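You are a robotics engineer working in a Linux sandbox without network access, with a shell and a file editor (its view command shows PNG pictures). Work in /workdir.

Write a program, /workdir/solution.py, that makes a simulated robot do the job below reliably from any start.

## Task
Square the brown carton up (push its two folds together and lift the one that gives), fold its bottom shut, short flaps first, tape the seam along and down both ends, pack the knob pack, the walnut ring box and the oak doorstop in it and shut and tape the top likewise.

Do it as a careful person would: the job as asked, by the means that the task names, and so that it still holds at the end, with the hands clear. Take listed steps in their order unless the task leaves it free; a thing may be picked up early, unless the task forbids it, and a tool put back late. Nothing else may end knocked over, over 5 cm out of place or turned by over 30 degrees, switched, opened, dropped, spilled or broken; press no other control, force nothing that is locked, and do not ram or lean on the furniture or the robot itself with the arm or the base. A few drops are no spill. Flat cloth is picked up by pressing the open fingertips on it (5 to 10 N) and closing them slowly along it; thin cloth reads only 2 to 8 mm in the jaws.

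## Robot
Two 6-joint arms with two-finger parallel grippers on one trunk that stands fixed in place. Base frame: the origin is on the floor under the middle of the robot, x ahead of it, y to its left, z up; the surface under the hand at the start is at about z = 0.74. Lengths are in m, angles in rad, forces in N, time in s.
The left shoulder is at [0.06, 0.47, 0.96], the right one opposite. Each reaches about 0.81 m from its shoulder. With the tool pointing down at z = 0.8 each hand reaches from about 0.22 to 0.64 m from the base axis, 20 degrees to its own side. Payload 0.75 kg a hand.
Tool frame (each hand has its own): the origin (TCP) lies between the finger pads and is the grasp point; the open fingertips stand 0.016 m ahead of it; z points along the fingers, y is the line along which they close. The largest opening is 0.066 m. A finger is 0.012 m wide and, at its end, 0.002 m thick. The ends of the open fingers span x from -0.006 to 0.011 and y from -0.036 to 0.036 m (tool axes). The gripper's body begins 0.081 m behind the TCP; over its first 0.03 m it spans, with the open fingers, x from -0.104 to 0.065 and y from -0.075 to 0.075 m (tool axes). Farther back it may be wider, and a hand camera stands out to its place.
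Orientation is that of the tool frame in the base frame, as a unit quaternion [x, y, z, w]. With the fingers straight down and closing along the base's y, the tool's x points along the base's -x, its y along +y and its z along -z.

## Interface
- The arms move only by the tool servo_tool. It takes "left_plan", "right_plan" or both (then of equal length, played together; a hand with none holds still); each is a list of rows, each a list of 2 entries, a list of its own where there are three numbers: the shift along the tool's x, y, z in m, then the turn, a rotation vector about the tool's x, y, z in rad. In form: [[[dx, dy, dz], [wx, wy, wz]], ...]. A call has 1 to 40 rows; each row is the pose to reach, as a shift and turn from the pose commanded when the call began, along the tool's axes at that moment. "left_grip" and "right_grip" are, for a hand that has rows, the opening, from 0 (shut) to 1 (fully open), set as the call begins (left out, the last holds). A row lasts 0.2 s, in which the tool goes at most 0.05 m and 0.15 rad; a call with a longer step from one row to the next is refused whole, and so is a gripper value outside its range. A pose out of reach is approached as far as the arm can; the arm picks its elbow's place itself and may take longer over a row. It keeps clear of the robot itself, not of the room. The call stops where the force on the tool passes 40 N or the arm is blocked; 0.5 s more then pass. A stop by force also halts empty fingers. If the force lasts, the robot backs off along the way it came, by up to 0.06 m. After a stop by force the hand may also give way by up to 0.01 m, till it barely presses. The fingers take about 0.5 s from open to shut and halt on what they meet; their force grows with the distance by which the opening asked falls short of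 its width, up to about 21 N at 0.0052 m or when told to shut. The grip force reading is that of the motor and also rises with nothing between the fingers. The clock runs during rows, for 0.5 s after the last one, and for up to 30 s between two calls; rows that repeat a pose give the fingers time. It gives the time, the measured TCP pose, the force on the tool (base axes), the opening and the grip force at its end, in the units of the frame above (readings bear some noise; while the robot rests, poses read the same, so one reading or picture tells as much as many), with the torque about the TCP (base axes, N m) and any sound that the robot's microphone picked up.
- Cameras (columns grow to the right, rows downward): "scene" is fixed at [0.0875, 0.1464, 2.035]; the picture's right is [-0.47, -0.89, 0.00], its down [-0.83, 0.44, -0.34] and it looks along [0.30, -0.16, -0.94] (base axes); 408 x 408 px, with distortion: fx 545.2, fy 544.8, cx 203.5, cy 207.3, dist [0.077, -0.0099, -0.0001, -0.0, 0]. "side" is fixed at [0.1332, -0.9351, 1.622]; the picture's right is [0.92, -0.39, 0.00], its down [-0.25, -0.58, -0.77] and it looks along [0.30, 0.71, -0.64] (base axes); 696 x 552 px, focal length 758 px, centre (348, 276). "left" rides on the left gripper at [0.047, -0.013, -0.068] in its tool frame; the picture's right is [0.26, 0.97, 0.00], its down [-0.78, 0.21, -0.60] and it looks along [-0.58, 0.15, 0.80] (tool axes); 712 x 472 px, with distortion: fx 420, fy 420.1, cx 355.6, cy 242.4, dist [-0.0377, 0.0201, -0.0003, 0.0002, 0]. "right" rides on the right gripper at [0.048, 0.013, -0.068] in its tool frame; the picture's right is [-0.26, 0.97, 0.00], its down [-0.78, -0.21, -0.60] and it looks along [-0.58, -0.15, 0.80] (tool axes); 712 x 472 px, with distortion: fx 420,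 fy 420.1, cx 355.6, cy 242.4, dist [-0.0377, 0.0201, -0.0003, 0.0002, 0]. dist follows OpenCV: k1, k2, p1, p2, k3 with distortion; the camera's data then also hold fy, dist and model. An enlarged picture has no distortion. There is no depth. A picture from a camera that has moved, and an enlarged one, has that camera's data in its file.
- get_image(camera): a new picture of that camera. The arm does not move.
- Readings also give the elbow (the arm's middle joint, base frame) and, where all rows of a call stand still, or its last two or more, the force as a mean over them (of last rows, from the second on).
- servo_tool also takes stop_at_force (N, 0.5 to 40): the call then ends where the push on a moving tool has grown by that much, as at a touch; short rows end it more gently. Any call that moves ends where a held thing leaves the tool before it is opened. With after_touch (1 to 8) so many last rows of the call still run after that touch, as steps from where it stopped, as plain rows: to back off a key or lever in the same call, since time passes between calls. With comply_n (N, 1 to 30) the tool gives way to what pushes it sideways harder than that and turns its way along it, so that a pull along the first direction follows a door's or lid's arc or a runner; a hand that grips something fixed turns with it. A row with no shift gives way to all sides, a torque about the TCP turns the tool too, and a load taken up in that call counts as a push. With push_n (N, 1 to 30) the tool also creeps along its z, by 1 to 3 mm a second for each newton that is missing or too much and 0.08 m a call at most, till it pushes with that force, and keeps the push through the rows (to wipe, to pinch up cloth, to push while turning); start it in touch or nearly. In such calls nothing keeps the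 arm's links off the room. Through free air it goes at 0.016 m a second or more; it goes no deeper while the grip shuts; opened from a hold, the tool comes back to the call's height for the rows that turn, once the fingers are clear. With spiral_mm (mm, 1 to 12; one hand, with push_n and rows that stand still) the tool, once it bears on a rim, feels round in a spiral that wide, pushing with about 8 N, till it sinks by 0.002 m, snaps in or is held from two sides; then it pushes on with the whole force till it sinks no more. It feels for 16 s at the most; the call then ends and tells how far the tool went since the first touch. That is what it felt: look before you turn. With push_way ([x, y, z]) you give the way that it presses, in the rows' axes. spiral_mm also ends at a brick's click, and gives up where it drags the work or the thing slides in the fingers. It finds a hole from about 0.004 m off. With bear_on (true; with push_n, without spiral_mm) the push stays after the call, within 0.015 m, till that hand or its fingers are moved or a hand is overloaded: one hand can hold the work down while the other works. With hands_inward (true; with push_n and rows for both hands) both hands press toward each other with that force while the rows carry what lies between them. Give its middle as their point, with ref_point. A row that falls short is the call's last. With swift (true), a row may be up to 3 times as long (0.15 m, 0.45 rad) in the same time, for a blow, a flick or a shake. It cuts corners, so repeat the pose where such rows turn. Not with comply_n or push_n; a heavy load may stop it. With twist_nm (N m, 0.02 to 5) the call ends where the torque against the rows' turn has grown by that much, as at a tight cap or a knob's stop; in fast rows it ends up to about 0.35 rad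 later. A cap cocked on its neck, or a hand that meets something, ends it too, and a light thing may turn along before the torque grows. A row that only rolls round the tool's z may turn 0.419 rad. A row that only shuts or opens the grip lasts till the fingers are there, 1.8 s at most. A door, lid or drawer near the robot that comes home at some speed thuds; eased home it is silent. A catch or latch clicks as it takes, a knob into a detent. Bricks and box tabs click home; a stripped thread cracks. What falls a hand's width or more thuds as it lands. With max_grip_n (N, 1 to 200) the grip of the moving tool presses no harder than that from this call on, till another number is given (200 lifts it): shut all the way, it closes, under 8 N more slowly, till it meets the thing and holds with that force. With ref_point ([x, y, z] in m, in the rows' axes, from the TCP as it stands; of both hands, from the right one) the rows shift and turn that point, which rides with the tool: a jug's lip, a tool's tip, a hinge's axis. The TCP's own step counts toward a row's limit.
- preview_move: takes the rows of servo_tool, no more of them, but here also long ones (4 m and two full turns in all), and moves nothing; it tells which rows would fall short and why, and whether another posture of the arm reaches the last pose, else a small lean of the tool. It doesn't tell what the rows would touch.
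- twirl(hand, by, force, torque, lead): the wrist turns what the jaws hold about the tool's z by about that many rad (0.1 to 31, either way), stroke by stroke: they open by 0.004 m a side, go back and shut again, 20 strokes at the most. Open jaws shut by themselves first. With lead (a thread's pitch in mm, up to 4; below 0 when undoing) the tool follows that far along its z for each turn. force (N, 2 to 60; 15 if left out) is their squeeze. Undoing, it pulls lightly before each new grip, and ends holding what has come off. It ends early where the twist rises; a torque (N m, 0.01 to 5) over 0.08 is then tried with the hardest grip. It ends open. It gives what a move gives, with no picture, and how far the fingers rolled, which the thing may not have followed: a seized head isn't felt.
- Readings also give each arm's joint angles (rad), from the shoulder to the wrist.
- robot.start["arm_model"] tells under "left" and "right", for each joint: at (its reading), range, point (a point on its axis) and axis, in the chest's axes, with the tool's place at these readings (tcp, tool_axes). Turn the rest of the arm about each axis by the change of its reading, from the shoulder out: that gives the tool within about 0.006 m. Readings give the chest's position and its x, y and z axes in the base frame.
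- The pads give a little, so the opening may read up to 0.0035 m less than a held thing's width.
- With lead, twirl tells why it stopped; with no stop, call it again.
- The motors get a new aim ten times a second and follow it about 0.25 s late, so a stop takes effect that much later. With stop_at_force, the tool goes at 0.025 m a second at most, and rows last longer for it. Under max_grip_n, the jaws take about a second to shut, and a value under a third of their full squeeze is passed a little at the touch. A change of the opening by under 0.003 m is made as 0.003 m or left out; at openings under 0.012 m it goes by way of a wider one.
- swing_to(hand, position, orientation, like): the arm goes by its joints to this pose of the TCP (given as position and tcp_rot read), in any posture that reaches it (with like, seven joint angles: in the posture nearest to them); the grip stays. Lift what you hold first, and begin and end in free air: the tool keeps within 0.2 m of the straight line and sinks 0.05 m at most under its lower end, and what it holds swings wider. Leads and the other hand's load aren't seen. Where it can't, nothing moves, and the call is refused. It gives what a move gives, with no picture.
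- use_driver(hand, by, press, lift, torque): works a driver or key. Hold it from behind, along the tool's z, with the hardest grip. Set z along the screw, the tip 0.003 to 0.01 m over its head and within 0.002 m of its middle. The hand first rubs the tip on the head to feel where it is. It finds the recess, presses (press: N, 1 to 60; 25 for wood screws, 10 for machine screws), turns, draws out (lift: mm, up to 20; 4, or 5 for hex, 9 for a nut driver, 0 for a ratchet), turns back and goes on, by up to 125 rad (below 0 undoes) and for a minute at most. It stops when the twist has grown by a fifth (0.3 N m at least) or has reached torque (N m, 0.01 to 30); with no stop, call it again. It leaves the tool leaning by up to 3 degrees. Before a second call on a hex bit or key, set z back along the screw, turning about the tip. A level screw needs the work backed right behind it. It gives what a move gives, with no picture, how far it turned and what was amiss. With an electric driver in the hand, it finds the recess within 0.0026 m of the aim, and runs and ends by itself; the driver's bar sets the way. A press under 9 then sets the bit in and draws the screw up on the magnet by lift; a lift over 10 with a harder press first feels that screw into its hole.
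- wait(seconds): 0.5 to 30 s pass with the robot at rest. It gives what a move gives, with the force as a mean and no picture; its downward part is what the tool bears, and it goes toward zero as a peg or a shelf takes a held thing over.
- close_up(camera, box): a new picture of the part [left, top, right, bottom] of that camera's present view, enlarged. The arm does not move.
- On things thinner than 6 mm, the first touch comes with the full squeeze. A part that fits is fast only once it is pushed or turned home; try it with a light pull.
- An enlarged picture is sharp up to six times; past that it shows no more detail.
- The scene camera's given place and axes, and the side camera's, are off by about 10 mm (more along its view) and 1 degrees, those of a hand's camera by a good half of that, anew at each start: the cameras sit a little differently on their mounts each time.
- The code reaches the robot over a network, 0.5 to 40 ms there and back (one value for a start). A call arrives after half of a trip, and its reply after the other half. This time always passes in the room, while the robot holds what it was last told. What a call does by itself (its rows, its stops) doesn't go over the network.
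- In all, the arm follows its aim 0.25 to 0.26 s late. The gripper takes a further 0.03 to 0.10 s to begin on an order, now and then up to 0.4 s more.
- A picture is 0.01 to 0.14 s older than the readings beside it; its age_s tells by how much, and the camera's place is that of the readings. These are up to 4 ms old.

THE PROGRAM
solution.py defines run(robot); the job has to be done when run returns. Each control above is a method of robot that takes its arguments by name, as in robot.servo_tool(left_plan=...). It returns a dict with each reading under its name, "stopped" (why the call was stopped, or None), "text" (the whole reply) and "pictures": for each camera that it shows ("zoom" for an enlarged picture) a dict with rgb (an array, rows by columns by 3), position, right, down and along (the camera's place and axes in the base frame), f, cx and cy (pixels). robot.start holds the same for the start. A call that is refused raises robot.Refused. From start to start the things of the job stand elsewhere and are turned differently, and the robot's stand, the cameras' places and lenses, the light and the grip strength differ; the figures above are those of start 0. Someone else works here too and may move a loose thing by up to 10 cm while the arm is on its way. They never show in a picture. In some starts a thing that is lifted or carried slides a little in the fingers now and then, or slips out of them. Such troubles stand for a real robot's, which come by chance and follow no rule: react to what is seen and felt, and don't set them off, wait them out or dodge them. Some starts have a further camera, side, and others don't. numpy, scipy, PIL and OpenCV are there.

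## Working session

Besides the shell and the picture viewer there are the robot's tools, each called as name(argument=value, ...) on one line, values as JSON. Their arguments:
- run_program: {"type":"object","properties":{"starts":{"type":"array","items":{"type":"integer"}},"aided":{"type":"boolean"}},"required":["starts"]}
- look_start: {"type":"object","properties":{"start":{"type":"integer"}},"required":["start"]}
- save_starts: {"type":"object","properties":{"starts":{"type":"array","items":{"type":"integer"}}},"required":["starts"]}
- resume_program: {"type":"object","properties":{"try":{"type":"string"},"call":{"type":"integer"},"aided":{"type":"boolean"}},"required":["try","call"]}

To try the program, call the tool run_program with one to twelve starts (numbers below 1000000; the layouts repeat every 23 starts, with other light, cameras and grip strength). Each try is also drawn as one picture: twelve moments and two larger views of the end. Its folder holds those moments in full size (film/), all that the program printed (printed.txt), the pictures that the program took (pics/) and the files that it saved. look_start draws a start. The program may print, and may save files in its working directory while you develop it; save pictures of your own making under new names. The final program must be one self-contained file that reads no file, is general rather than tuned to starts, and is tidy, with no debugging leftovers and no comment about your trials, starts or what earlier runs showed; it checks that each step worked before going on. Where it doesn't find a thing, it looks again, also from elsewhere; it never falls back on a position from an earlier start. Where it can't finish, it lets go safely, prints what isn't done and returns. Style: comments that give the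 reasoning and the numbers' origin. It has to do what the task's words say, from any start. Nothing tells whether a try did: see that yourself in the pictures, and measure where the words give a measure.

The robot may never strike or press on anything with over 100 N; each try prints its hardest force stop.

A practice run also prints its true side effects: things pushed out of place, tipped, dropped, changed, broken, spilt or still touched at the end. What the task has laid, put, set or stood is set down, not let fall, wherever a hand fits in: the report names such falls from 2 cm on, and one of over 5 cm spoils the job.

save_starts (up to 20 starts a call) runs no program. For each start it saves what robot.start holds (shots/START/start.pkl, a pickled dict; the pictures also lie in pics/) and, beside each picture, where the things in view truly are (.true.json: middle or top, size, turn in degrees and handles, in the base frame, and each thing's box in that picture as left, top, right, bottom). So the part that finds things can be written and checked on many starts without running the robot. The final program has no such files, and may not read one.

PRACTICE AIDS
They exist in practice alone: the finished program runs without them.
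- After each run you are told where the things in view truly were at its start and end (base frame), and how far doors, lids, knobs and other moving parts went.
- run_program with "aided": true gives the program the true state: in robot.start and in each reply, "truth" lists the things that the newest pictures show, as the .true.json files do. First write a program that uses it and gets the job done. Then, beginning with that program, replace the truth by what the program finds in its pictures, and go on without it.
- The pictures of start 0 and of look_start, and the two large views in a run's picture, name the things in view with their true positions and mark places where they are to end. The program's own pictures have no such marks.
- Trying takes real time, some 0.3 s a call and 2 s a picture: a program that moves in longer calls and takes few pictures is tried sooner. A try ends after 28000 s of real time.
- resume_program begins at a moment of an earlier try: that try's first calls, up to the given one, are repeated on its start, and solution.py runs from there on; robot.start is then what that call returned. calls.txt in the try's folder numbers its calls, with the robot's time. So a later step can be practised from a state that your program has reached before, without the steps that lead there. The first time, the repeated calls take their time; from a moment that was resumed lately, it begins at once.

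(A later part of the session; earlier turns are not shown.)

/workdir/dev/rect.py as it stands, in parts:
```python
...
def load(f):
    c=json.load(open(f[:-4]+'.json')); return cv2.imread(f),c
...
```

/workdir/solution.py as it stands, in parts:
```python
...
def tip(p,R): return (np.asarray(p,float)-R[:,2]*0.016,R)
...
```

View /workdir/dev/m.png

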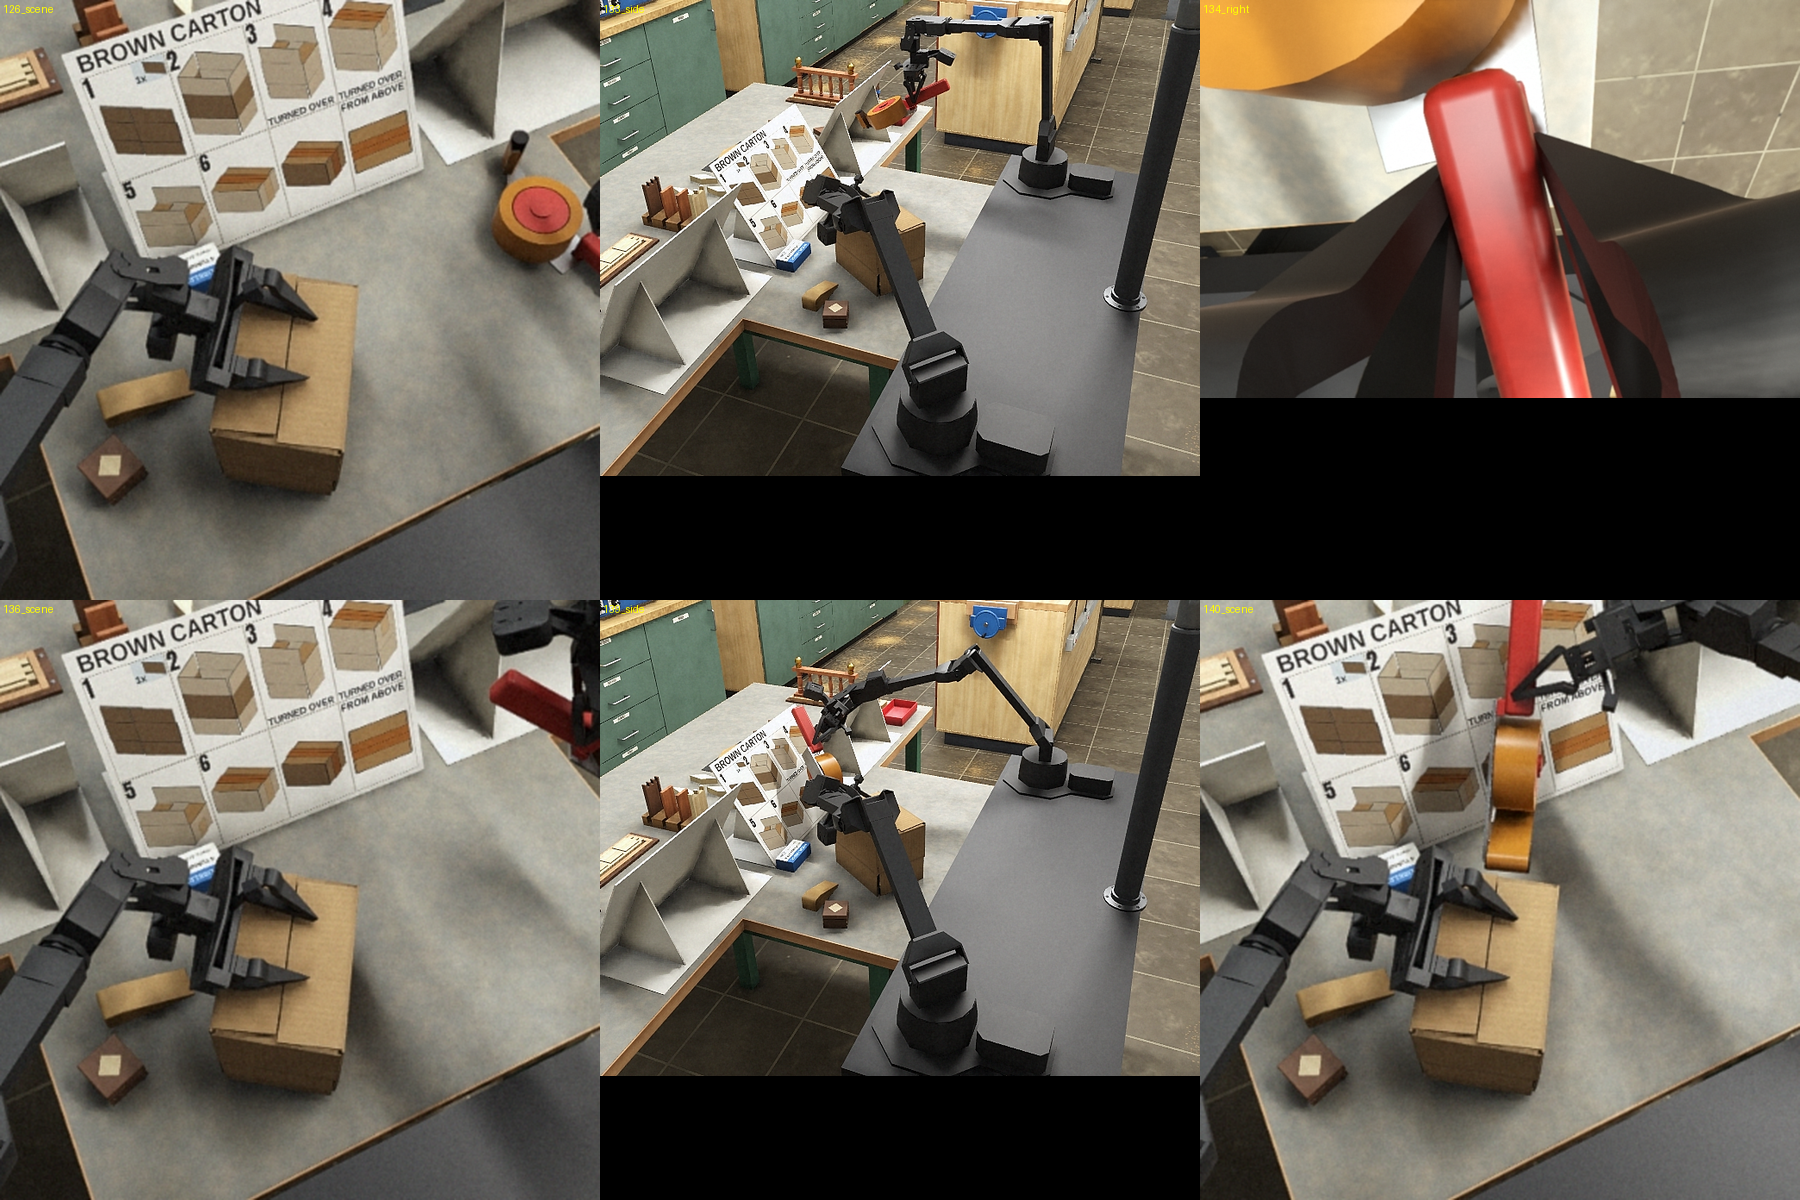

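```bash
mkdir -p /workdir/src && cd /workdir && cat > src/a_core.py <<'E'
"""Squares up a flat carton, shuts and tapes its bottom, packs three things, shuts and tapes its top.

Lengths are in metres. Poses are 4 x 4 matrices; a hand's pose is that of the point between its
fingertips, with the tool's axes. Joint angles are in radians, all other angles in degrees.
"""
import itertools

import cv2
import numpy as np
from scipy.optimize import least_squares
from scipy.spatial.transform import Rotation

TABLE = 0.74        # height of the table top; both hands feel for it, which ties all heights to it
TIP = 0.016         # the fingertips stand this far ahead of the TCP
FULL_OPEN = 0.066


class Failed(Exception):
    """A step did not have the effect that it should have."""


# ---------------------------------------------------------------------------------------- geometry

def shift(x=0.0, y=0.0, z=0.0):
    pose = np.eye(4)
    pose[:3, 3] = x, y, z
    return pose


def motion(offset, rotvec):
    pose = shift(*offset)
    pose[:3, :3] = cv2.Rodrigues(np.asarray(rotvec, float))[0]
    return pose


def turn_x(angle):
    return motion((0, 0, 0), (np.radians(angle), 0, 0))


def turn_y(angle):
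    return motion((0, 0, 0), (0, np.radians(angle), 0))


def turn_z(angle):
    return motion((0, 0, 0), (0, 0, np.radians(angle)))


def on_table(x, y, yaw=0.0):
    return shift(x, y, TABLE) @ turn_z(yaw)


def yaw_of(pose):
    return np.degrees(np.arctan2(pose[1, 0], pose[0, 0]))


def rotvec_of(pose):
    return Rotation.from_matrix(pose[:3, :3]).as_rotvec()


def place(pose, points):
    return np.asarray(points, float) @ pose[:3, :3].T + pose[:3, 3]


def blend(a, b, share):
    """The pose that lies the given share of the way from a to b."""
    pose = a @ motion((0, 0, 0), share * rotvec_of(inv(a) @ b))
    pose[:3, 3] = a[:3, 3] + share * (b[:3, 3] - a[:3, 3])
    return pose


def distance(a, b):
    """How far apart two poses are, as a length and as an angle in radians."""
    return norm(a[:3, 3] - b[:3, 3]), norm(rotvec_of(inv(a) @ b))


def wrap(angle, period=360.0):
    return (angle + period / 2) % period - period / 2


def sin(angle):
    return np.sin(np.radians(angle))


def cos(angle):
    return np.cos(np.radians(angle))


def block(xs, ys, zs):
    """The corners of a block; its bounds are given in millimetres."""
    return np.array(list(itertools.product(xs, ys, zs)), float) / 1000


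inv, norm = np.linalg.inv, np.linalg.norm
DOWN = turn_y(180)  # fingers down and closing along y; the bulky side of the hand points to +x


# -------------------------------------------------------------------------------------------- arms

# The hand as convex solids, measured in pictures of it: finger rail, camera, bulky side, wrist.
HAND_BODY = [block((-22, 22), (-83, 83), (-122, -92)), block((22, 65), (-28, 28), (-116, -90)),
             block((-125, -22), (-22, 22), (-160, -113)), block((-35, 35), (-35, 35), (-230, -120))]


def fingers(width):
    """The last 50 mm of both fingers, which taper to their tips."""
    one = np.vstack([block((-6, 6), (0, 2), (0,)), block((-19, 19), (0, 26), (-50,))])
    return [(one + (0, width / 2, 0)) * (1, side, 1) for side in (1, -1)]


HAND_POINTS = np.vstack(HAND_BODY + fingers(FULL_OPEN))


class Arm:
    """One arm's kinematics, with the errors of its readings: an offset for each joint and a shift."""

    # Link lengths, and the upper arm's built-in bend, as robot.start["arm_model"] has them.
    UPPER, FORE, HAND, BEND = 0.3059, 0.3000, 0.1997 + TIP, 0.1974

    def __init__(self, name, start):
        self.name = name
        self.side = 1 if name == "left" else -1
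        model = start["arm_model"][name]
        self.shoulder = np.add(model["point"][1], start["chest position"])
        self.limits = np.delete(model["range"], 2, axis=0) + (0.02, -0.02)  # joint 3 is a dummy
        self.errors = np.zeros(9)
        self.lead = np.zeros(3)     # how far the command has to lie beyond the goal for the hand to get there
        self.read(start)
        self.rebase()

    def read(self, reply):
        self.joints = np.delete(reply[self.name + "_joint angles"], 2)
        turned = Rotation.from_quat(reply[self.name + "_tcp_rot"]).as_rotvec()
        self.reading = motion(reply[self.name + "_position"], turned) @ shift(z=TIP)
        self.width = reply[self.name + "_grip_width"]

    def rebase(self):
        """Takes the measured pose for the commanded one, as the robot does after a stop."""
        self.command, self.goal, self.posture = self.reading, self.pose, self.joints
        self.lead = np.zeros(3)

    def nominal(self, joints):
        waist, upper, elbow, roll, pitch, spin = np.degrees(joints)
        base = shift(*self.shoulder) @ turn_z(-self.side * waist)
        wrist = (base @ turn_y(upper + np.degrees(self.BEND)) @ shift(z=self.UPPER)
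                 @ turn_y(elbow - 90 - np.degrees(self.BEND)) @ shift(x=self.FORE))
        return (wrist @ turn_x(-self.side * roll) @ turn_y(pitch) @ turn_x(-self.side * spin)
                @ turn_y(90) @ shift(z=self.HAND))

    def actual(self, joints, errors=None):
        errors = self.errors if errors is None else errors
        return shift(*errors[6:]) @ self.nominal(joints + errors[:6])

    @property
    def pose(self):
        return self.actual(self.joints) @ inv(self.nominal(self.joints)) @ self.reading

    def solutions(self, pose):
        """Both postures (as they would be read) for a pose; one beyond reach gives the stretched arm."""
        wrist = place(pose, (0, 0, -self.HAND)) - self.errors[6:] - self.shoulder
        span = min(norm(wrist), self.UPPER + self.FORE - 0.004)
        azimuth, rise = np.arctan2(wrist[1], wrist[0]), np.arcsin(wrist[2] / norm(wrist))
        at_shoulder = np.arccos((self.UPPER ** 2 + span ** 2 - self.FORE ** 2) / (2 * self.UPPER * span))
        at_wrist = np.arcsin(np.sin(at_shoulder) * self.UPPER / self.FORE)
        upper, droop = np.pi / 2 - rise - at_shoulder - self.BEND, at_wrist - rise
        rest = inv(turn_z(np.degrees(azimuth)) @ turn_y(np.degrees(droop))) @ pose @ turn_y(-90)
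        found = []
        for flip in (1, -1):
            roll = np.arctan2(flip * rest[1, 0], -flip * rest[2, 0])
            spin = np.arctan2(flip * rest[0, 1], flip * rest[0, 2])
            joints = np.array([-self.side * azimuth, upper, droop + np.pi / 2 - upper, -self.side * roll,
                               flip * np.arccos(np.clip(rest[0, 0], -1, 1)), -self.side * spin])
            found.append(wrap(joints - self.errors[:6], 2 * np.pi))
        return found

    def follow(self, poses, posture, slack=0.012):
        """The postures that lead through neighbouring poses from the given one on."""
        path = []
        for pose in poses:
            turns = [wrap(joints - posture, 2 * np.pi) for joints in self.solutions(pose)]
            posture = np.clip(posture + min(turns, key=norm), *self.limits.T)
            short, askew = distance(self.actual(posture), pose)
            if short > slack or askew > 10 * slack:
                raise Failed(f"the {self.name} arm does not reach {np.round(pose[:3, 3], 3)}")
            path.append(posture)
        return path

    def posture_for(self, poses):
        """The posture from which the arm gets through all poses farthest from its joints' ends, or None."""
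        dense = [poses[0]] + interpolate({self: poses[0]}, {self: poses}, 0.03, 0.2)[self]
        best, best_room = None, -np.inf
        for first in self.solutions(poses[0]):
            try:
                path = np.array(self.follow(dense, first, slack=0.002))
            except Failed:
                continue
            room = min((path - self.limits[:, 0])[:, 3:].min(), (self.limits[:, 1] - path)[:, 3:].min())
            if room > best_room:
                best, best_room = path[0], room
        return best

    def parked(self, wrist):
        """The arm drawn in high and to its own side, out of the scene camera's view of the work."""
        return np.r_[-0.25, -0.45, 1.95, wrist]

    def sweep(self, start, end):
        """Postures evenly between two, so close that no row gets too long."""
        return list(np.linspace(start, end, int(np.abs(end - start).max() / 0.12) + 2)[1:])

    def stays_clear(self, postures, floor):
        """Whether the hand stays above the floor, above the robot's stand and short of the leaflet."""
        x, _, z = np.vstack([place(self.actual(joints), HAND_POINTS) for joints in postures]).T
        return bool(np.all((z > np.where(x < 0.23, max(floor, 0.86), floor)) & (x < 0.62 + 0.5 * (z - TABLE))))


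def interpolate(starts, paths, step, turn):
    """Fills in poses, the same number for each arm, so that none is more than a step from the last."""
    dense = {arm: [starts[arm]] for arm in paths}
    for i in range(max(map(len, paths.values()))):
        legs = {arm: (dense[arm][-1], path[min(i, len(path) - 1)]) for arm, path in paths.items()}
        count = max(np.max(np.divide(distance(*leg), (step, turn))) for leg in legs.values())
        count = max(1, int(np.ceil(count - 1e-6)))
        for arm, leg in legs.items():
            dense[arm] += [blend(*leg, (j + 1) / count) for j in range(count)]
    return {arm: poses[1:] for arm, poses in dense.items()}


class Mover:
    """Moves the hands to true poses, in spite of the readings' errors and the soft joints."""

    def __init__(self, robot):
        self.robot = robot
        self.left, self.right = self.arms = Arm("left", robot.start), Arm("right", robot.start)

    def play(self, postures, grip=None, hold=1, **options):
        """Sends the arms through postures, as rows of tool poses."""
        paths = {arm: [arm.nominal(joints) @ shift(z=-TIP) for joints in path] for arm, path in postures.items()}
        rows = interpolate({arm: arm.command @ shift(z=-TIP) for arm in paths}, paths, 0.048, 0.145)
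        rows = {arm: poses + poses[-1:] * hold for arm, poses in rows.items()}
        if grip is not None:
            options.update({arm.name + "_grip": grip[arm] if isinstance(grip, dict) else grip for arm in rows})
        for first in range(0, max(map(len, rows.values())), 40):
            for arm, poses in rows.items():
                steps = [shift(z=TIP) @ inv(arm.command) @ pose for pose in poses[first:first + 40]]
                options[arm.name + "_plan"] = [[s[:3, 3].tolist(), rotvec_of(s).tolist()] for s in steps]
                arm.command = poses[first:first + 40][-1] @ shift(z=TIP)
            reply = self.robot.servo_tool(**options)
            trouble = reply["stopped"] or next((reply[key] for key in reply if "out of reach" in key), None)
            for arm in self.arms:
                arm.read(reply)
                if reply["stopped"] or any(key.startswith(arm.name) and "out of reach" in key for key in reply):
                    arm.rebase()
            if trouble:
                raise Failed(trouble)

    def move(self, paths, step=0.03, turn=0.12, learn=0.0, **options):
        """Moves straight through true poses. With learn, what the hands trail by is led from then on."""
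        paths = {arm: path if isinstance(path, list) else [path] for arm, path in paths.items()}
        dense = interpolate({arm: arm.goal for arm in paths}, paths, step, turn)
        postures = {arm: arm.follow([shift(*arm.lead) @ pose for pose in poses], arm.posture)
                    for arm, poses in dense.items()}
        self.play(postures, **options)
        for arm, poses in dense.items():
            arm.goal, arm.posture = poses[-1], postures[arm][-1]
            arm.lead = np.clip(arm.lead + learn * self.lag(arm), -0.025, 0.025)

    @staticmethod
    def lag(arm, point=(0, 0, 0)):
        return place(arm.goal, point) - place(arm.pose, point)

    def settle(self, paths, within=0.002, point=(0, 0, 0), axes=np.eye(3), **options):
        """Moves, then corrects along the given axes until the hands' point is where it should be."""
        self.move(paths, **options)
        for _ in range(4):
            lags = {arm: axes.T @ axes @ self.lag(arm, point) for arm in paths}
            off = [arm for arm in paths if norm(lags[arm]) > within]
            if not off:
                break
            for arm in off:
                arm.lead = np.clip(arm.lead + lags[arm], -0.03, 0.03)
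            self.move({arm: arm.goal for arm in off})

    def grip(self, arms, opening):
        self.move({arm: arm.goal for arm in arms}, grip=opening, hold=3)

    def swing(self, postures, floor=TABLE + 0.18, **options):
        """Goes joint by joint to postures; if a hand would dip too low, it is turned at the parking place."""
        paths = {}
        for arm, end in postures.items():
            start = arm.posture
            ends_low = min(place(arm.actual(joints), HAND_POINTS)[:, 2].min() for joints in (start, end))
            paths[arm] = arm.sweep(start, end)
            if not arm.stays_clear(paths[arm], min(floor, ends_low - 0.01)):
                stops = [start, arm.parked(start[3:]), arm.parked(end[3:]), end]
                paths[arm] = [joints for leg in zip(stops, stops[1:]) for joints in arm.sweep(*leg)]
        self.play(paths, **options)
        for arm, end in postures.items():
            arm.goal, arm.posture, arm.lead = arm.actual(end), end, np.zeros(3)

    def approach(self, plans, **options):
        """Swings to the first pose of each plan, in a posture that serves for the whole plan."""
        postures = {arm: arm.posture_for(plan) for arm, plan in plans.items()}
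        if any(posture is None for posture in postures.values()):
            raise Failed("the work is out of reach")
        self.swing(postures, **options)

    def park(self, *arms):
        self.swing({arm: arm.parked(arm.posture[3:]) for arm in arms or self.arms}, hold=0)
E
cat > src/b_view.py <<'E'


# ---------------------------------------------------------------------------------------- pictures

class View:
    """A picture with its camera; `fix` takes the camera from its reported pose to its true one."""

    def __init__(self, picture, fix):
        self.rgb = cv2.GaussianBlur(picture["rgb"].astype(np.float32), (0, 0), 0.8)
        axes = np.column_stack([picture["right"], picture["down"], picture["along"]])
        self.reported = motion(picture["position"], Rotation.from_matrix(axes).as_rotvec())
        self.pose = fix @ self.reported
        self.focal = np.array([picture["f"], picture.get("fy", picture["f"])])
        self.centre = np.array([picture["cx"], picture["cy"]])
        self.radial = picture.get("dist", (0, 0))[:2]
        self.size = np.array(self.rgb.shape[1::-1])

    def project(self, points, pose=None):
        local = place(inv(self.pose if pose is None else pose), points)
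        flat = local[..., :2] / np.maximum(local[..., 2:], 0.01)
        r2 = np.minimum((flat ** 2).sum(-1, keepdims=True), 2.0)
        return self.centre + self.focal * flat * (1 + self.radial[0] * r2 + self.radial[1] * r2 ** 2)

    def shows(self, pixels, margin=3):
        return np.all((pixels >= margin) & (pixels < self.size - margin), axis=-1)

    def pixel_size(self, point):
        return place(inv(self.pose), point)[..., 2] / self.focal[0]

    def onto(self, points, height):
        """Where the lines of sight through points meet a level plane."""
        rays = points - self.pose[:3, 3]
        return self.pose[:3, 3] + rays * ((height - self.pose[2, 3]) / rays[..., 2:])

    def covers(self, solids, pixels, margin=0.0):
        """Which pixels lie within the outline of any of the convex solids."""
        inside = np.zeros(len(pixels), bool)
        for solid in solids:
            hull = cv2.convexHull(self.project(solid).astype(np.float32))
            inside |= [cv2.pointPolygonTest(hull, (float(u), float(v)), True) > -margin for u, v in pixels]
        return inside


def sample(image, pixels, outside=0.0):
    return cv2.remap(image, pixels.astype(np.float32), None, cv2.INTER_LINEAR, borderValue=outside)


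class Edges:
    """Points on the outline of convex solids, each matched to the place nearby where a field drops."""

    def __init__(self, view, field, solids, reach, contrast, hidden=(), spacing=0.003):
        corners = np.vstack(solids)
        pixels = view.project(corners)
        scale = view.pixel_size(corners.mean(0))
        shares, normals, start = [], [], 0
        for solid in solids:
            hull = start + cv2.convexHull(pixels[start:start + len(solid)].astype(np.float32),
                                          returnPoints=False).ravel()
            for a, b in zip(hull, np.roll(hull, -1)):
                along = pixels[b] - pixels[a]
                count = min(int(norm(along) * scale / spacing + 0.7), 200)
                for t in (np.arange(count) + 0.5) / max(count, 1):
                    shares.append(np.bincount([a, b], [1 - t, t], len(corners)))
                    normals.append(np.array([along[1], -along[0]]) / norm(along))
            start += len(solid)
        shares, normals = np.array(shares), np.array(normals)
        points = view.project(shares @ corners)
        free = view.shows(points, 6) & ~view.covers([*solids, *hidden], points + normals * max(0.002 / scale, 2))
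        self.expected = int(free.sum())

        # The drop across 3 pixels to either side, at each offset along the outward normal.
        offsets = np.arange(-int(reach / scale) - 5, int(reach / scale) + 6)
        lines = points[:, None] + offsets[:, None] * normals[:, None]
        aside = normals[:, None, ::-1] * (1.5, -1.5)
        profile = sum(sample(field, lines + k * aside, np.nan) for k in (-1, 0, 1)) / 3
        drop = np.nan_to_num(cv2.filter2D(profile, -1, np.array([[1, 2, 2, 0, -2, -2, -1]]) / 5))
        weight = 1 - 0.5 * (offsets / offsets[-1]) ** 2
        best = 4 + np.argmax((drop * weight)[:, 4:-4], axis=1)
        before, peak, after = (drop[np.arange(len(best)), best + k] for k in (-1, 0, 1))
        keep = free & (peak > contrast) & (peak >= np.maximum(before, after))
        offset = offsets[best] + 0.5 * (after - before) / np.maximum(2 * peak - before - after, 1e-6)
        self.view, self.scale = view, scale
        self.shares, self.normals = shares[keep], normals[keep]
        self.found = (points + offset[:, None] * normals)[keep]

    def gaps(self, solids, camera=None):
        """How far the solids' outline lies from the edges found, in millimetres."""
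        pixels = self.view.project(self.shares @ np.vstack(solids), camera)
        return ((pixels - self.found) * self.normals).sum(1) * self.scale * 1000

    def support(self, solids, within=2.0):
        """The share of the outline that the picture bears out."""
        return (np.abs(self.gaps(solids)) < within).sum() / max(self.expected, 1)


def robust(gaps, scale=1.0):
    """Residuals whose squares level off, so that stray edges have little say."""
    return np.sign(gaps) * scale * np.sqrt(np.log1p((gaps / scale) ** 2))


def search(view, parts, centre, radius, yaws, grid=0.002):
    """The best coarse match of a shape near a point, as (score, x, y, yaw).

    `parts` lists (field, solids): the field should be high within the solids, which are given about
    the origin, and low in a band around them. The picture is laid out on a level plane for this.
    """
    corners = np.vstack([solid for _, solids in parts for solid in solids])
    height = centre[2] + corners[:, 2].mean()
    extent = norm(view.onto(corners + centre, height)[:, :2] - centre[:2], axis=1).max()
    half, play = int((1.15 * extent + 0.015) / grid), int(radius / grid)
    steps = np.arange(-half - play, half + play + 1) * grid
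    xs, ys = np.meshgrid(centre[0] + steps, centre[1] + steps)
    pixels = view.project(np.dstack([xs, ys, np.full_like(xs, height)]))
    flats = [sample(field, pixels) for field, _ in parts]
    band = cv2.getStructuringElement(cv2.MORPH_ELLIPSE, (2 * int(0.008 / grid) + 1,) * 2)
    best = (-np.inf,)
    for yaw in yaws:
        score = 0
        for flat, (_, solids) in zip(flats, parts):
            mask = np.zeros((2 * half + 1,) * 2, np.float32)
            for solid in solids:
                shadow = view.onto(place(shift(*centre) @ turn_z(yaw), solid), height)[:, :2] - centre[:2]
                cv2.fillConvexPoly(mask, cv2.convexHull(np.int32((shadow / grid + half) * 16)), 1, shift=4)
            around = cv2.dilate(mask, band) - mask
            score = score + cv2.matchTemplate(flat, mask / mask.sum() - around / around.sum(), cv2.TM_CCORR)
        _, top, _, (i, j) = cv2.minMaxLoc(score)
        best = max(best, (top / len(parts), centre[0] + (i - play) * grid, centre[1] + (j - play) * grid, yaw))
    return best
E
cat > src/c_cal.py <<'E'


# ------------------------------------------------------------------------------------- calibration

def darkness(view):
    """High on the black fingers: the brightest colour channel, on a log scale, from the picture's median."""
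    bright = np.log(view.rgb.max(2) + 15)
    return np.median(bright) - bright


class Rig(Mover):
    """The arms and the cameras, measured against each other and against the table."""

    # Expected errors, as the robot's data sheet gives them: joint offsets and shift; a camera's pose.
    ARM_SPREAD = np.r_[np.radians([0.5, 0.5, 0.5, 2.5, 2.5, 2.5]), [0.006] * 3]
    CAMERA_SPREAD = np.r_[[0.010] * 3, [np.radians(1.0)] * 3]

    def __init__(self, robot):
        super().__init__(robot)
        self.scene = View(robot.start["pictures"]["scene"], np.eye(4))
        self.scene_fix = np.eye(4)
        self.mounts = {arm: np.eye(4) for arm in self.arms}
        self.sightings, self.touches = [], []

    def zoom(self, point, size):
        """An enlarged scene picture of a square of the given size about a point."""
        half = min(size / 2 / self.scene.pixel_size(point), self.scene.size.min() / 2)
        u, v = np.clip(self.scene.project(point), half, self.scene.size - half)
        box = [int(round(edge)) for edge in (u - half, v - half, u + half, v + half)]
        return View(self.robot.close_up(camera="scene", box=box)["pictures"]["zoom"], self.scene_fix)

    def hand_view(self, arm):
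        reply = self.robot.get_image(camera=arm.name)
        arm.read(reply)
        return View(reply["pictures"][arm.name], arm.pose @ self.mounts[arm] @ inv(arm.reading))

    def showing_postures(self, arm):
        """Widely spread postures, each a safe swing from the last, that show the fingertips to the camera."""
        spread = np.random.default_rng(0)
        for _ in range(5000):
            x, y, z = spread.uniform((0.30, -0.13, 0.83), (0.50, 0.20, 0.96))
            azimuth, lean, roll = spread.uniform((-35, 30, -180), (75, 95, 180))
            pose = (shift(x, arm.side * y - 0.04, z) @ turn_z(arm.side * azimuth) @ turn_x(-arm.side * lean)
                    @ DOWN @ turn_z(roll))
            posture = arm.solutions(pose)[spread.integers(2)]
            tips = self.scene.project(place(pose, np.vstack(fingers(FULL_OPEN))))
            if (np.all((posture > arm.limits[:, 0] + 0.2) & (posture < arm.limits[:, 1] - 0.2))
                    and distance(arm.actual(posture), pose)[0] < 0.001
                    and 0.9 < np.abs(posture - arm.posture)[3:].max() < 3.0
                    and self.scene.shows(tips, 25).all()
                    and not self.scene.covers([place(pose, part) for part in HAND_BODY], tips).any()
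                    and arm.stays_clear(arm.sweep(arm.posture, posture), TABLE + 0.08)):
                yield posture

    def calibrate(self):
        """Shows each hand to the scene camera in ten postures and solves for all errors."""
        self.swing({arm: arm.parked(arm.posture[3:]) for arm in self.arms}, grip=1.0)
        for arm in self.arms:
            for posture in itertools.islice(self.showing_postures(arm), 10):
                self.swing({arm: posture}, floor=TABLE + 0.08, hold=2)
                view = self.zoom(place(arm.pose, (0, 0, -0.02)), 0.2)
                self.sightings.append((arm, arm.joints, inv(arm.nominal(arm.joints)) @ arm.reading, view))
            self.park(arm)
        if self.solve(coarse=True) < 0.5:
            raise Failed("the fingertips are not seen where the arms put them")

    def solve(self, coarse=False):
        """Fits arms and scene camera to the sightings and touches. Returns the share of edges that agree."""
        def unpack(x):
            eye = self.scene.reported[:3, 3]
            errors = {arm: x[6 + 9 * i:15 + 9 * i] * self.ARM_SPREAD for i, arm in enumerate(self.arms)}
            step = x[:6] * self.CAMERA_SPREAD
            return shift(*eye) @ motion(step[:3], step[3:]) @ shift(*-eye), errors

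        def shapes(errors):
            for arm, joints, trim, _ in self.sightings:
                pose = arm.actual(joints, errors[arm]) @ trim
                yield [place(pose, finger) for finger in fingers(FULL_OPEN)], [place(pose, b) for b in HAND_BODY]

        def residuals(x, edges, scale):
            fix, errors = unpack(x)
            seen = [robust(e.gaps(tips, fix @ e.view.reported), scale) / scale
                    for e, (tips, _) in zip(edges, shapes(errors))]
            felt = [(place(arm.actual(joints, errors[arm]) @ trim, np.vstack(fingers(0)))[:, 2].min() - TABLE) / 0.0002
                    for arm, joints, trim in self.touches]
            return np.concatenate([*seen, felt, x])

        if coarse:
            self.unknowns = np.zeros(24)
        for i, (reach, scale) in enumerate([(0.005, 4.0)] * coarse + [(0.005, 1.5), (0.003, 0.8)]):
            edges = []
            for (*_, view), (tips, body) in zip(self.sightings, shapes(unpack(self.unknowns)[1])):
                view.pose = unpack(self.unknowns)[0] @ view.reported
                field, slide = darkness(view), np.zeros(3)
                if coarse and i == 0:   # at first the fingers may be centimetres from where they are expected
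                    centre = np.vstack(tips).mean(0)
                    match = search(view, [(np.clip(field, 0.1, 0.6), [tip - centre for tip in tips])], centre, 0.05, [0])
                    slide[:2] = match[1:3] - centre[:2]
                edges.append(Edges(view, field, [tip + slide for tip in tips], reach, 0.15,
                                   hidden=[part + slide for part in body + finger_roots(tips)]))
            self.unknowns = least_squares(residuals, self.unknowns, args=(edges, scale), max_nfev=25).x
        self.scene_fix, errors = unpack(self.unknowns)
        self.scene.pose = self.scene_fix @ self.scene.reported
        for arm in self.arms:
            arm.errors = errors[arm]
            arm.goal = arm.actual(arm.posture)
        for e in edges:
            e.view.pose = self.scene_fix @ e.view.reported
        self.edges = edges
        return np.mean([e.support(tips, 1.0) for e, (tips, _) in zip(edges, shapes(errors))])


def finger_roots(tips):
    """The fingers' continuation toward the hand, where their modelled outline is no real edge."""
    return [np.vstack([tip[4:], tip[4:] + 0.4 * (tip[4:] - tip[:4])]) for tip in tips]
E
cat > dev/harness.py <<'E'


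# ================= development harness (not part of the final program) =================
import pickle, os, time, traceback
np.set_printoptions(precision=4, suppress=True, linewidth=200)
class Spy:
    def __init__(s,r,n=0): s.r=r; s.n=n; s.start=r.start; s.Refused=r.Refused; s.last=r.start; s.T={}; s.note(r.start); s.log=[]
    def note(s,r):
        s.last=r
        for t in r.get('truth',[]): s.T[t['name']]=dict(t,n=s.n)
    def __getattr__(s,name):
        def f(**k):
            r=getattr(s.r,name)(**k); s.n+=1; s.note(r)
            if r.get('stopped'): print(s.n,'STOP',r['stopped'][:110])
            if r.get('sound'): print(s.n,'SOUND',r['sound'])
            s.log.append((s.n,name,{a:b for a,b in r.items() if a not in('pictures','text')}))
            return r
        return f
    def car(s,tag=''):
        T={t['name'].replace('brown carton','').strip():t for t in s.last.get('truth',[]) if 'brown carton' in t['name']}
        c=T.get(''); w=T.get('left wall') or T.get('right wall') or {}
        print(s.n,'car',tag,c and (c['centre'],c['yaw'],c['tilt']),'wall',w.get('now'),' '.join(''.join(x[0] for x in n.split()[:2])+f"={t['now']:.0f}" for n,t in sorted(T.items(),key=lambda a:a[0].split()[1:]+[a[0]]) if 'flap' in n))
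def dump(obj,f):
    r=obj.robot; obj.robot=None
    try: pickle.dump(obj,open(f,'wb'))
    finally: obj.robot=r
E
cat > dev/build.sh <<'E'
#!/bin/bash
# build.sh [exp.py]: solution.py = src + harness + experiment; without arguments the final program
cd /workdir
cat src/*.py > dev/lib.py
if [ $# -gt 0 ]; then cat src/*.py dev/harness.py "$@" > solution.py; else cat src/*.py > solution.py; fi
python3 -m py_compile solution.py
E
chmod +x dev/build.sh; dev/build.sh; cat > dev/t8.py <<'E'
import sys,pickle,time; sys.path.insert(0,'/workdir/dev')
from lib import *
np.set_printoptions(precision=3, suppress=True, linewidth=200)
class R: pass
for s in (0,13,17,6):
    r=R(); r.start=pickle.load(open(f'/workdir/shots/{s}/start.pkl','rb'))
    g=Rig(r)
    for a in g.arms:
        if s==0:
            print(distance(a.nominal(a.joints),a.reading),a.solutions(a.reading),a.joints); p=a.nominal(a.parked([0,1.5,0])); print(p[:3,3],place(p,(0,0,-a.HAND)))
        a.posture=a.parked(a.posture[3:]); t=time.time(); n=0
        for q in itertools.islice(g.showing_postures(a),10):
            a.posture=q; n+=1
            if s==13: print(q,a.actual(q)[:3,3],a.actual(q)[:3,2])
        print(s,a.name,n,round(time.time()-t,2))
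E
python3 dev/t8.py
```

```text
(np.float64(0.0004369305294215585), np.float64(0.0030379966238214817)) [array([0.898, 0.254, 1.248, 0.001, 1.661, 0.892]), array([ 0.898,  0.254,  1.248, -3.141, -1.661, -2.249])] [0.897 0.255 1.246 0.002 1.662 0.894]
[0.305 0.533 1.064] [0.276 0.525 1.277]
0 left 10 0.33
(np.float64(0.0005104958329397192), np.float64(0.0018583650672550818)) [array([ 0.718,  0.186,  1.595, -0.002,  1.383,  0.717]), array([ 0.718,  0.186,  1.595,  3.14 , -1.383, -2.425])] [0.717 0.187 1.593 0.    1.384 0.716]
[ 0.305 -0.533  1.064] [ 0.276 -0.525  1.277]
0 right 10 0.05
[ 0.414  0.337  2.253 -1.21  -0.96  -0.993] [0.388 0.145 0.895] [ 0.192 -0.922 -0.337]
[ 0.63   0.804  1.211 -1.717 -1.302  0.923] [ 0.397 -0.031  0.944] [-0.417 -0.876 -0.241]
[ 0.592  0.389  2.175 -0.792 -1.069  0.704] [0.401 0.079 0.949] [ 0.298 -0.952 -0.067]
[ 0.883  0.515  1.832 -1.039 -0.961 -1.991] [ 0.301 -0.063  0.959] [-0.102 -0.989 -0.105]
[ 0.575  0.565  1.925 -0.579 -1.075 -0.208] [0.492 0.066 0.957] [ 0.471 -0.879  0.068]
[ 0.558  0.932  1.007 -2.195 -1.261  0.226] [0.459 0.024 0.847] [-0.338 -0.7   -0.629]
[ 0.605  0.45   2.219 -1.097 -1.107 -0.17 ] [0.327 0.077 0.891] [ 0.014 -0.977 -0.213]
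[ 0.491  0.896  1.365 -1.422 -1.218  1.54 ] [0.477 0.02  0.885] [-0.125 -0.986 -0.113]
[ 0.396  0.484  2.075 -0.967 -1.112 -1.123] [0.462 0.129 0.928] [ 0.333 -0.939 -0.09 ]
[ 0.607  0.647  1.707 -0.978 -0.889  0.108] [0.476 0.011 0.922] [ 0.251 -0.958 -0.138]
13 left 10 0.11
[ 0.216  0.332  2.213 -0.949 -0.894  1.366] [ 0.499 -0.234  0.919] [ 0.575  0.775 -0.263]
[ 0.16   0.294  2.34  -1.424 -1.095 -1.065] [ 0.388 -0.225  0.895] [ 0.192  0.922 -0.337]
[ 0.569  0.614  1.677 -1.63  -1.466  1.895] [ 0.329 -0.044  0.948] [-0.501  0.858 -0.114]
[ 0.427  0.203  2.537 -0.354 -1.12   0.118] [ 0.434 -0.226  0.95 ] [ 0.733  0.676 -0.071]
[ 0.485  0.243  2.023 -1.957 -1.066 -1.098] [ 0.328 -0.131  0.923] [-0.236  0.792 -0.563]
[ 0.746  0.778  0.986  0.788  0.79  -2.712] [0.483 0.068 0.939] [ 0.095  0.773 -0.627]
[ 0.497  0.669  1.471 -1.75  -1.397 -1.873] [ 0.397 -0.049  0.944] [-0.417  0.876 -0.241]
[ 0.582  0.662  1.242  1.016  1.056 -0.568] [ 0.46  -0.016  0.934] [-0.143  0.792 -0.594]
[ 0.439  0.835  1.309 -1.722 -1.39   1.209] [ 0.451 -0.055  0.906] [-0.349  0.91  -0.222]
[0.57  0.288 1.895 1.055 1.042 0.967] [ 0.33  -0.105  0.921] [-0.263  0.723 -0.639]
13 right 10 0.05
17 left 10 0.06
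17 right 10 0.19
6 left 10 0.1
6 right 10 0.09
```

```bash
cd /workdir && python3 - <<'E'
s=open('src/c_cal.py').read()
a=s.index('    def showing_postures'); b=s.index('    def calibrate')
s=s[:a]+'''    def showing_postures(self, arm):
        """Widely spread postures, with the wrist bent either way, that show the fingertips to the camera."""
        spread = np.random.default_rng(0)
        last = arm.posture
        for branch, leans in [(0, (10, 40)), (0, (40, 70))] * 3 + [(1, (70, 95)), (1, (40, 70))] * 2:
            for _ in range(2000):
                x, y, z = spread.uniform((0.30, -0.13, 0.82), (0.50, 0.18, 0.95))
                azimuth, lean, roll = spread.uniform((-50, leans[0], -180), (90, leans[1], 180))
                pose = (shift(x, arm.side * y - 0.04, z) @ turn_z(arm.side * azimuth) @ turn_x(-arm.side * lean)
                        @ DOWN @ turn_z(roll))
                posture = arm.solutions(pose)[branch]
                tips = self.scene.project(place(pose, np.vstack(fingers(FULL_OPEN))))
                if (np.all((posture > arm.limits[:, 0] + 0.2) & (posture < arm.limits[:, 1] - 0.2))
                        and distance(arm.actual(posture), pose)[0] < 0.001 and abs(posture[4]) > 0.3
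                        and norm((posture - last)[3:]) > 0.9 and arm.stays_clear([posture], TABLE + 0.08)
                        and self.scene.shows(tips, 25).all()
                        and not self.scene.covers([place(pose, part) for part in HAND_BODY], tips).any()):
                    last = posture
                    yield posture
                    break

'''+s[b:]
s=s.replace("for posture in itertools.islice(self.showing_postures(arm), 10):","for posture in self.showing_postures(arm):")
open('src/c_cal.py','w').write(s)
E
cat > dev/x1.py <<'E'
def run(robot):
    R=Spy(robot); g=Rig(R)
    try: g.calibrate()
    except Exception: traceback.print_exc()
    hv={}
    for a in g.arms:
        g.approach({a:[shift(0.33,a.side*0.17-0.04,0.93)@DOWN]}); hv[a.name]=(g.hand_view(a),a.joints,a.reading,a.width); g.park(a)
    g.hv=hv; g.full=View(R.get_image(camera='scene')['pictures']['scene'],g.scene_fix); g.z=g.zoom(np.array([0.43,-0.07,0.75]),0.6); g.truth=R.T
    dump(g,'rig.pkl'); print(g.unknowns)
E
dev/build.sh dev/x1.py; python3 dev/t8.py | tail -28
```

```text
[ 0.305 -0.533  1.064] [ 0.276 -0.525  1.277]
0 right 10 0.39
[ 0.49   0.764  1.143  0.495  1.361 -2.315] [0.467 0.139 0.846] [-0.296 -0.369 -0.881]
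[ 0.556  0.985  1.031  1.294  1.275 -1.015] [ 0.453 -0.008  0.868] [-0.358 -0.861 -0.362]
[ 0.82   0.68   1.334  0.775  0.883 -2.055] [ 0.37  -0.033  0.861] [-0.165 -0.615 -0.771]
[ 0.548  0.509  1.652  1.226  1.147 -0.527] [0.377 0.06  0.921] [-0.302 -0.821 -0.485]
[ 0.732  0.419  1.465  0.528  1.301 -2.112] [0.334 0.083 0.929] [-0.326 -0.359 -0.874]
[0.368 0.895 0.948 0.987 1.542 0.179] [0.494 0.11  0.904] [-0.412 -0.735 -0.538]
[ 0.733  0.847  1.302 -1.231 -0.986 -1.151] [ 0.428 -0.09   0.935] [-0.07  -0.995 -0.07 ]
[ 0.635  0.808  1.178 -1.964 -1.54  -2.194] [0.349 0.01  0.924] [-0.65  -0.668 -0.363]
[ 0.602  0.215  2.448 -0.864 -0.936 -0.81 ] [0.331 0.123 0.912] [ 0.26  -0.922 -0.286]
[ 0.787  0.825  1.231 -2.039 -1.292 -2.619] [ 0.307 -0.04   0.869] [-0.579 -0.635 -0.512]
13 left 10 1.6
[ 0.576  0.841  0.724  0.611  1.654 -2.83 ] [ 0.452 -0.069  0.941] [-0.377  0.437 -0.817]
[0.268 0.225 1.965 0.993 1.072 1.871] [ 0.398 -0.213  0.921] [-0.088  0.739 -0.668]
[0.574 0.293 1.809 0.794 1.058 0.843] [ 0.346 -0.126  0.91 ] [-0.243  0.583 -0.775]
[ 0.453  0.213  2.143  1.352  0.592 -2.53 ] [ 0.406 -0.171  0.883] [ 0.212  0.709 -0.672]
[ 0.442  0.096  2.002  0.66   1.218 -1.938] [ 0.307 -0.216  0.926] [-0.313  0.488 -0.815]
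[ 0.503  0.86   1.266  1.426  1.086 -1.302] [ 0.488 -0.019  0.876] [-0.134  0.926 -0.354]
[ 0.535  0.291  2.343 -1.181 -1.074  1.484] [ 0.317 -0.114  0.913] [ 0.036  0.967 -0.254]
[ 0.721  0.859  1.139 -1.973 -0.815 -2.248] [0.452 0.067 0.869] [-0.062  0.837 -0.543]
[ 0.298  0.474  1.989 -1.8   -1.379 -0.09 ] [ 0.35  -0.165  0.904] [-0.332  0.898 -0.288]
[ 0.25   0.51   1.79  -1.787 -1.033 -2.418] [ 0.479 -0.177  0.889] [ 0.044  0.877 -0.479]
13 right 10 0.07
17 left 10 0.04
17 right 7 3.23
6 left 9 0.91
6 right 8 2.19
```

run_program(starts=[4,17], aided=true)

```text
start 4: the program crashed; ended at 158 s after 47 calls; force stops 0; side effects: none; picture: runs/064_start4/film.png
truly, at the start (base frame, m): brown carton middle [0.466, -0.102, 0.742], turned -105.0 degrees; knob pack middle [0.434, 0.086, 0.756], turned 160.0 degrees; brown carton inside top [0.426, -0.091, 0.808], turned -105.0 degrees; walnut ring box middle [0.313, -0.013, 0.759], turned -89.0 degrees; oak doorstop middle [0.51, 0.171, 0.757], turned 7.0 degrees; brown carton back bottom flap middle [0.354, -0.206, 0.75], turned to 0.0 degrees (shut 90.0, open 0.0); brown carton back wall middle [0.432, -0.227, 0.75], turned to 178.0 degrees (shut 90.0, open 0.0); brown carton left bottom flap middle [0.4, -0.052, 0.748], turned to 0.0 degrees (shut 90.0, open 0.0); brown carton back top flap middle [0.511, -0.249, 0.75], turned to 0.0 degrees (shut 90.0, open 0.0); brown carton front bottom flap middle [0.388, -0.08, 0.742], turned to 0.0 degrees (shut 90.0, open 0.0); brown carton left wall middle [0.474, -0.073, 0.748], turned to 2.0 degrees (shut 90.0, open 0.0); brown carton front top flap middle [0.545, -0.123, 0.742], turned to 0.0 degrees (shut 90.0, open 0.0); brown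 carton left top flap middle [0.549, -0.093, 0.748], turned to 0.0 degrees (shut 90.0, open 0.0); red tape gun middle [0.458, -0.458, 0.769], turned 14.0 degrees; carton leaflet middle [0.751, -0.161, 0.873], turned -92.0 degrees
truly, at the end (base frame, m): brown carton middle [0.466, -0.102, 0.742], turned -105.0 degrees; knob pack middle [0.434, 0.086, 0.756], turned 160.0 degrees; brown carton inside top [0.426, -0.091, 0.808], turned -105.0 degrees; walnut ring box middle [0.313, -0.013, 0.759], turned -89.0 degrees; oak doorstop middle [0.51, 0.171, 0.757], turned 7.0 degrees; brown carton left bottom flap middle [0.4, -0.052, 0.748], turned to 0.0 degrees (shut 90.0, open 0.0); brown carton front bottom flap middle [0.388, -0.08, 0.742], turned to 0.0 degrees (shut 90.0, open 0.0); brown carton left wall middle [0.474, -0.073, 0.748], turned to 2.0 degrees (shut 90.0, open 0.0); brown carton left top flap middle [0.549, -0.093, 0.748], turned to 0.0 degrees (shut 90.0, open 0.0); brown carton front top flap middle [0.545, -0.123, 0.742], turned to 0.0 degrees (shut 90.0, open 0.0); brown carton back bottom flap middle [0.354, -0.206, 0.75], turned to 0.0 degrees (shut 90.0, open 0.0); brown carton back wall middle [0.432, -0.227, 0.75], turned to 178.0 degrees (shut 90.0, open 0.0)
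truly, parts that move: brown carton back bottom flap turns from 90 (shut) to 0 (open) degrees: 0 at the start, 0 to 0 on the way, 0 at the end; brown carton back wall turns from 90 (shut) to 0 (open) degrees: 178 at the start, 178 to 178 on the way, 178 at the end; brown carton left bottom flap turns from 90 (shut) to 0 (open) degrees: 0 at the start, 0 to 0 on the way, 0 at the end; brown carton back top flap turns from 90 (shut) to 0 (open) degrees: 0 at the start, 0 to 0 on the way, 0 at the end; brown carton front bottom flap turns from 90 (shut) to 0 (open) degrees: 0 at the start, 0 to 0 on the way, 0 at the end; brown carton left wall turns from 90 (shut) to 0 (open) degrees: 2 at the start, 2 to 2 on the way, 2 at the end; brown carton front top flap turns from 90 (shut) to 0 (open) degrees: 0 at the start, 0 to 0 on the way, 0 at the end; brown carton left top flap turns from 90 (shut) to 0 (open) degrees: 0 at the start, 0 to 0 on the way, 0 at the end
Traceback (most recent call last):
  File "solution.py", line 582, in run
    try: g.calibrate()
         ~~~~~~~~~~~^^
  File "solution.py", line 503, in calibrate
    raise Failed("the fingertips are not seen where the arms put them")
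<run_path>.Failed: the fingertips are not seen where the arms put them
Traceback (most recent call last):
  File "solution.py", line 586, in run
    g.approach({a:[shift(0.33,a.side*0.17-0.04,0.93)@DOWN]}); hv[a.name]=(g.hand_view(a),a.joints,a.reading,a.width); g.park(a)
                                                                          ~~~~~~~~~~~^^^
  File "solution.py", line 469, in hand_view
    arm.read(reply)
    ~~~~~~~~^^^^^^^
  File "solution.py", line 131, in read
    self.joints = np.delete(reply[self.name + "_joint angles"], 2)
                            ~~~~~^^^^^^^^^^^^^^^^^^^^^^^^^^^^^
KeyError: 'left_joint angles'

start 17: the program crashed; ended at 56 s after 18 calls; force stops 0; side effects: none; picture: runs/064_start17/film.png
truly, at the start (base frame, m): brown carton middle [0.412, -0.168, 0.742], turned -92.0 degrees; knob pack middle [0.593, -0.142, 0.756], turned 108.0 degrees; brown carton inside top [0.37, -0.167, 0.808], turned -92.0 degrees; walnut ring box middle [0.308, 0.076, 0.759], turned 121.0 degrees; oak doorstop middle [0.498, 0.006, 0.757], turned -101.0 degrees; brown carton right top flap middle [0.482, -0.331, 0.744], turned to -0.0 degrees (shut 90.0, open 0.0); brown carton back top flap middle [0.488, -0.302, 0.75], turned to 0.0 degrees (shut 90.0, open 0.0); red tape gun middle [0.468, -0.485, 0.769], turned 1.0 degrees; brown carton right wall middle [0.405, -0.328, 0.744], turned to 2.0 degrees (shut 90.0, open 0.0); brown carton back wall middle [0.406, -0.298, 0.75], turned to 178.0 degrees (shut 90.0, open 0.0); brown carton right bottom flap middle [0.328, -0.325, 0.744], turned to -0.0 degrees (shut 90.0, open 0.0); brown carton back bottom flap middle [0.325, -0.295, 0.75], turned to 0.0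 degrees (shut 90.0, open 0.0); brown carton front top flap middle [0.493, -0.172, 0.742], turned to 0.0 degrees (shut 90.0, open 0.0); brown carton left top flap middle [0.49, -0.142, 0.748], turned to 0.0 degrees (shut 90.0, open 0.0); carton leaflet middle [0.75, -0.249, 0.873], turned -89.0 degrees; brown carton left wall middle [0.413, -0.138, 0.748], turned to 2.0 degrees (shut 90.0, open 0.0)
truly, at the end (base frame, m): brown carton middle [0.412, -0.168, 0.742], turned -92.0 degrees; knob pack middle [0.593, -0.142, 0.756], turned 108.0 degrees; brown carton inside top [0.37, -0.167, 0.808], turned -92.0 degrees; walnut ring box middle [0.308, 0.076, 0.759], turned 121.0 degrees; oak doorstop middle [0.498, 0.006, 0.757], turned -101.0 degrees; brown carton left bottom flap middle [0.336, -0.135, 0.748], turned to 0.0 degrees (shut 90.0, open 0.0); brown carton left wall middle [0.413, -0.138, 0.748], turned to 2.0 degrees (shut 90.0, open 0.0); brown carton front bottom flap middle [0.331, -0.165, 0.742], turned to 0.0 degrees (shut 90.0, open 0.0); red tape gun middle [0.468, -0.485, 0.769], turned 1.0 degrees; brown carton left top flap middle [0.49, -0.142, 0.748], turned to 0.0 degrees (shut 90.0, open 0.0); brown carton right bottom flap middle [0.328, -0.325, 0.744], turned to -0.0 degrees (shut 90.0, open 0.0); brown carton front top flap middle [0.493, -0.172, 0.742], turned to 0.0 degrees (shut 90.0, open 0.0); brown carton right wall middle [0.405, -0.328, 0.744], turned to 2.0 degrees (shut 90.0, open 0.0); brown carton back bottom flap middle [0.325, -0.295, 0.75], turned to 0.0 degrees (shut 90.0, open 0.0); brown carton back wall middle [0.406, -0.298, 0.75], turned to 178.0 degrees (shut 90.0, open 0.0); brown carton right top flap middle [0.482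, -0.331, 0.744], turned to -0.0 degrees (shut 90.0, open 0.0)
truly, parts that move: brown carton right top flap turns from 90 (shut) to 0 (open) degrees: -0 at the start, -0 to -0 on the way, -0 at the end; brown carton back top flap turns from 90 (shut) to 0 (open) degrees: 0 at the start, 0 to 0 on the way, 0 at the end; brown carton right wall turns from 90 (shut) to 0 (open) degrees: 2 at the start, 2 to 2 on the way, 2 at the end; brown carton back wall turns from 90 (shut) to 0 (open) degrees: 178 at the start, 178 to 178 on the way, 178 at the end; brown carton right bottom flap turns from 90 (shut) to 0 (open) degrees: -0 at the start, -0 to -0 on the way, -0 at the end; brown carton back bottom flap turns from 90 (shut) to 0 (open) degrees: 0 at the start, 0 to 0 on the way, 0 at the end; brown carton front top flap turns from 90 (shut) to 0 (open) degrees: 0 at the start, 0 to 0 on the way, 0 at the end; brown carton left top flap turns from 90 (shut) to 0 (open) degrees: 0 at the start, 0 to 0 on the way, 0 at the end
Traceback (most recent call last):
  File "solution.py", line 582, in run
    try: g.calibrate()
         ~~~~~~~~~~~^^
  File "solution.py", line 498, in calibrate
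    self.swing({arm: posture}, floor=TABLE + 0.08, hold=2)
    ~~~~~~~~~~^^^^^^^^^^^^^^^^^^^^^^^^^^^^^^^^^^^^^^^^^^^^
  File "solution.py", line 295, in swing
    self.play(paths, **options)
    ~~~~~~~~~^^^^^^^^^^^^^^^^^^
  File "solution.py", line 253, in play
    raise Failed(trouble)
<run_path>.Failed: row 24 (row 24: the arm can't take that pose from this posture; short by 0.022 m and 0.122 rad)
Traceback (most recent call last):
  File "solution.py", line 586, in run
    g.approach({a:[shift(0.33,a.side*0.17-0.04,0.93)@DOWN]}); hv[a.name]=(g.hand_view(a),a.joints,a.reading,a.width); g.park(a)
                                                                          ~~~~~~~~~~~^^^
  File "solution.py", line 469, in hand_view
    arm.read(reply)
    ~~~~~~~~^^^^^^^
  File "solution.py", line 131, in read
    self.joints = np.delete(reply[self.name + "_joint angles"], 2)
                            ~~~~~^^^^^^^^^^^^^^^^^^^^^^^^^^^^^
KeyError: 'left_joint angles'
```

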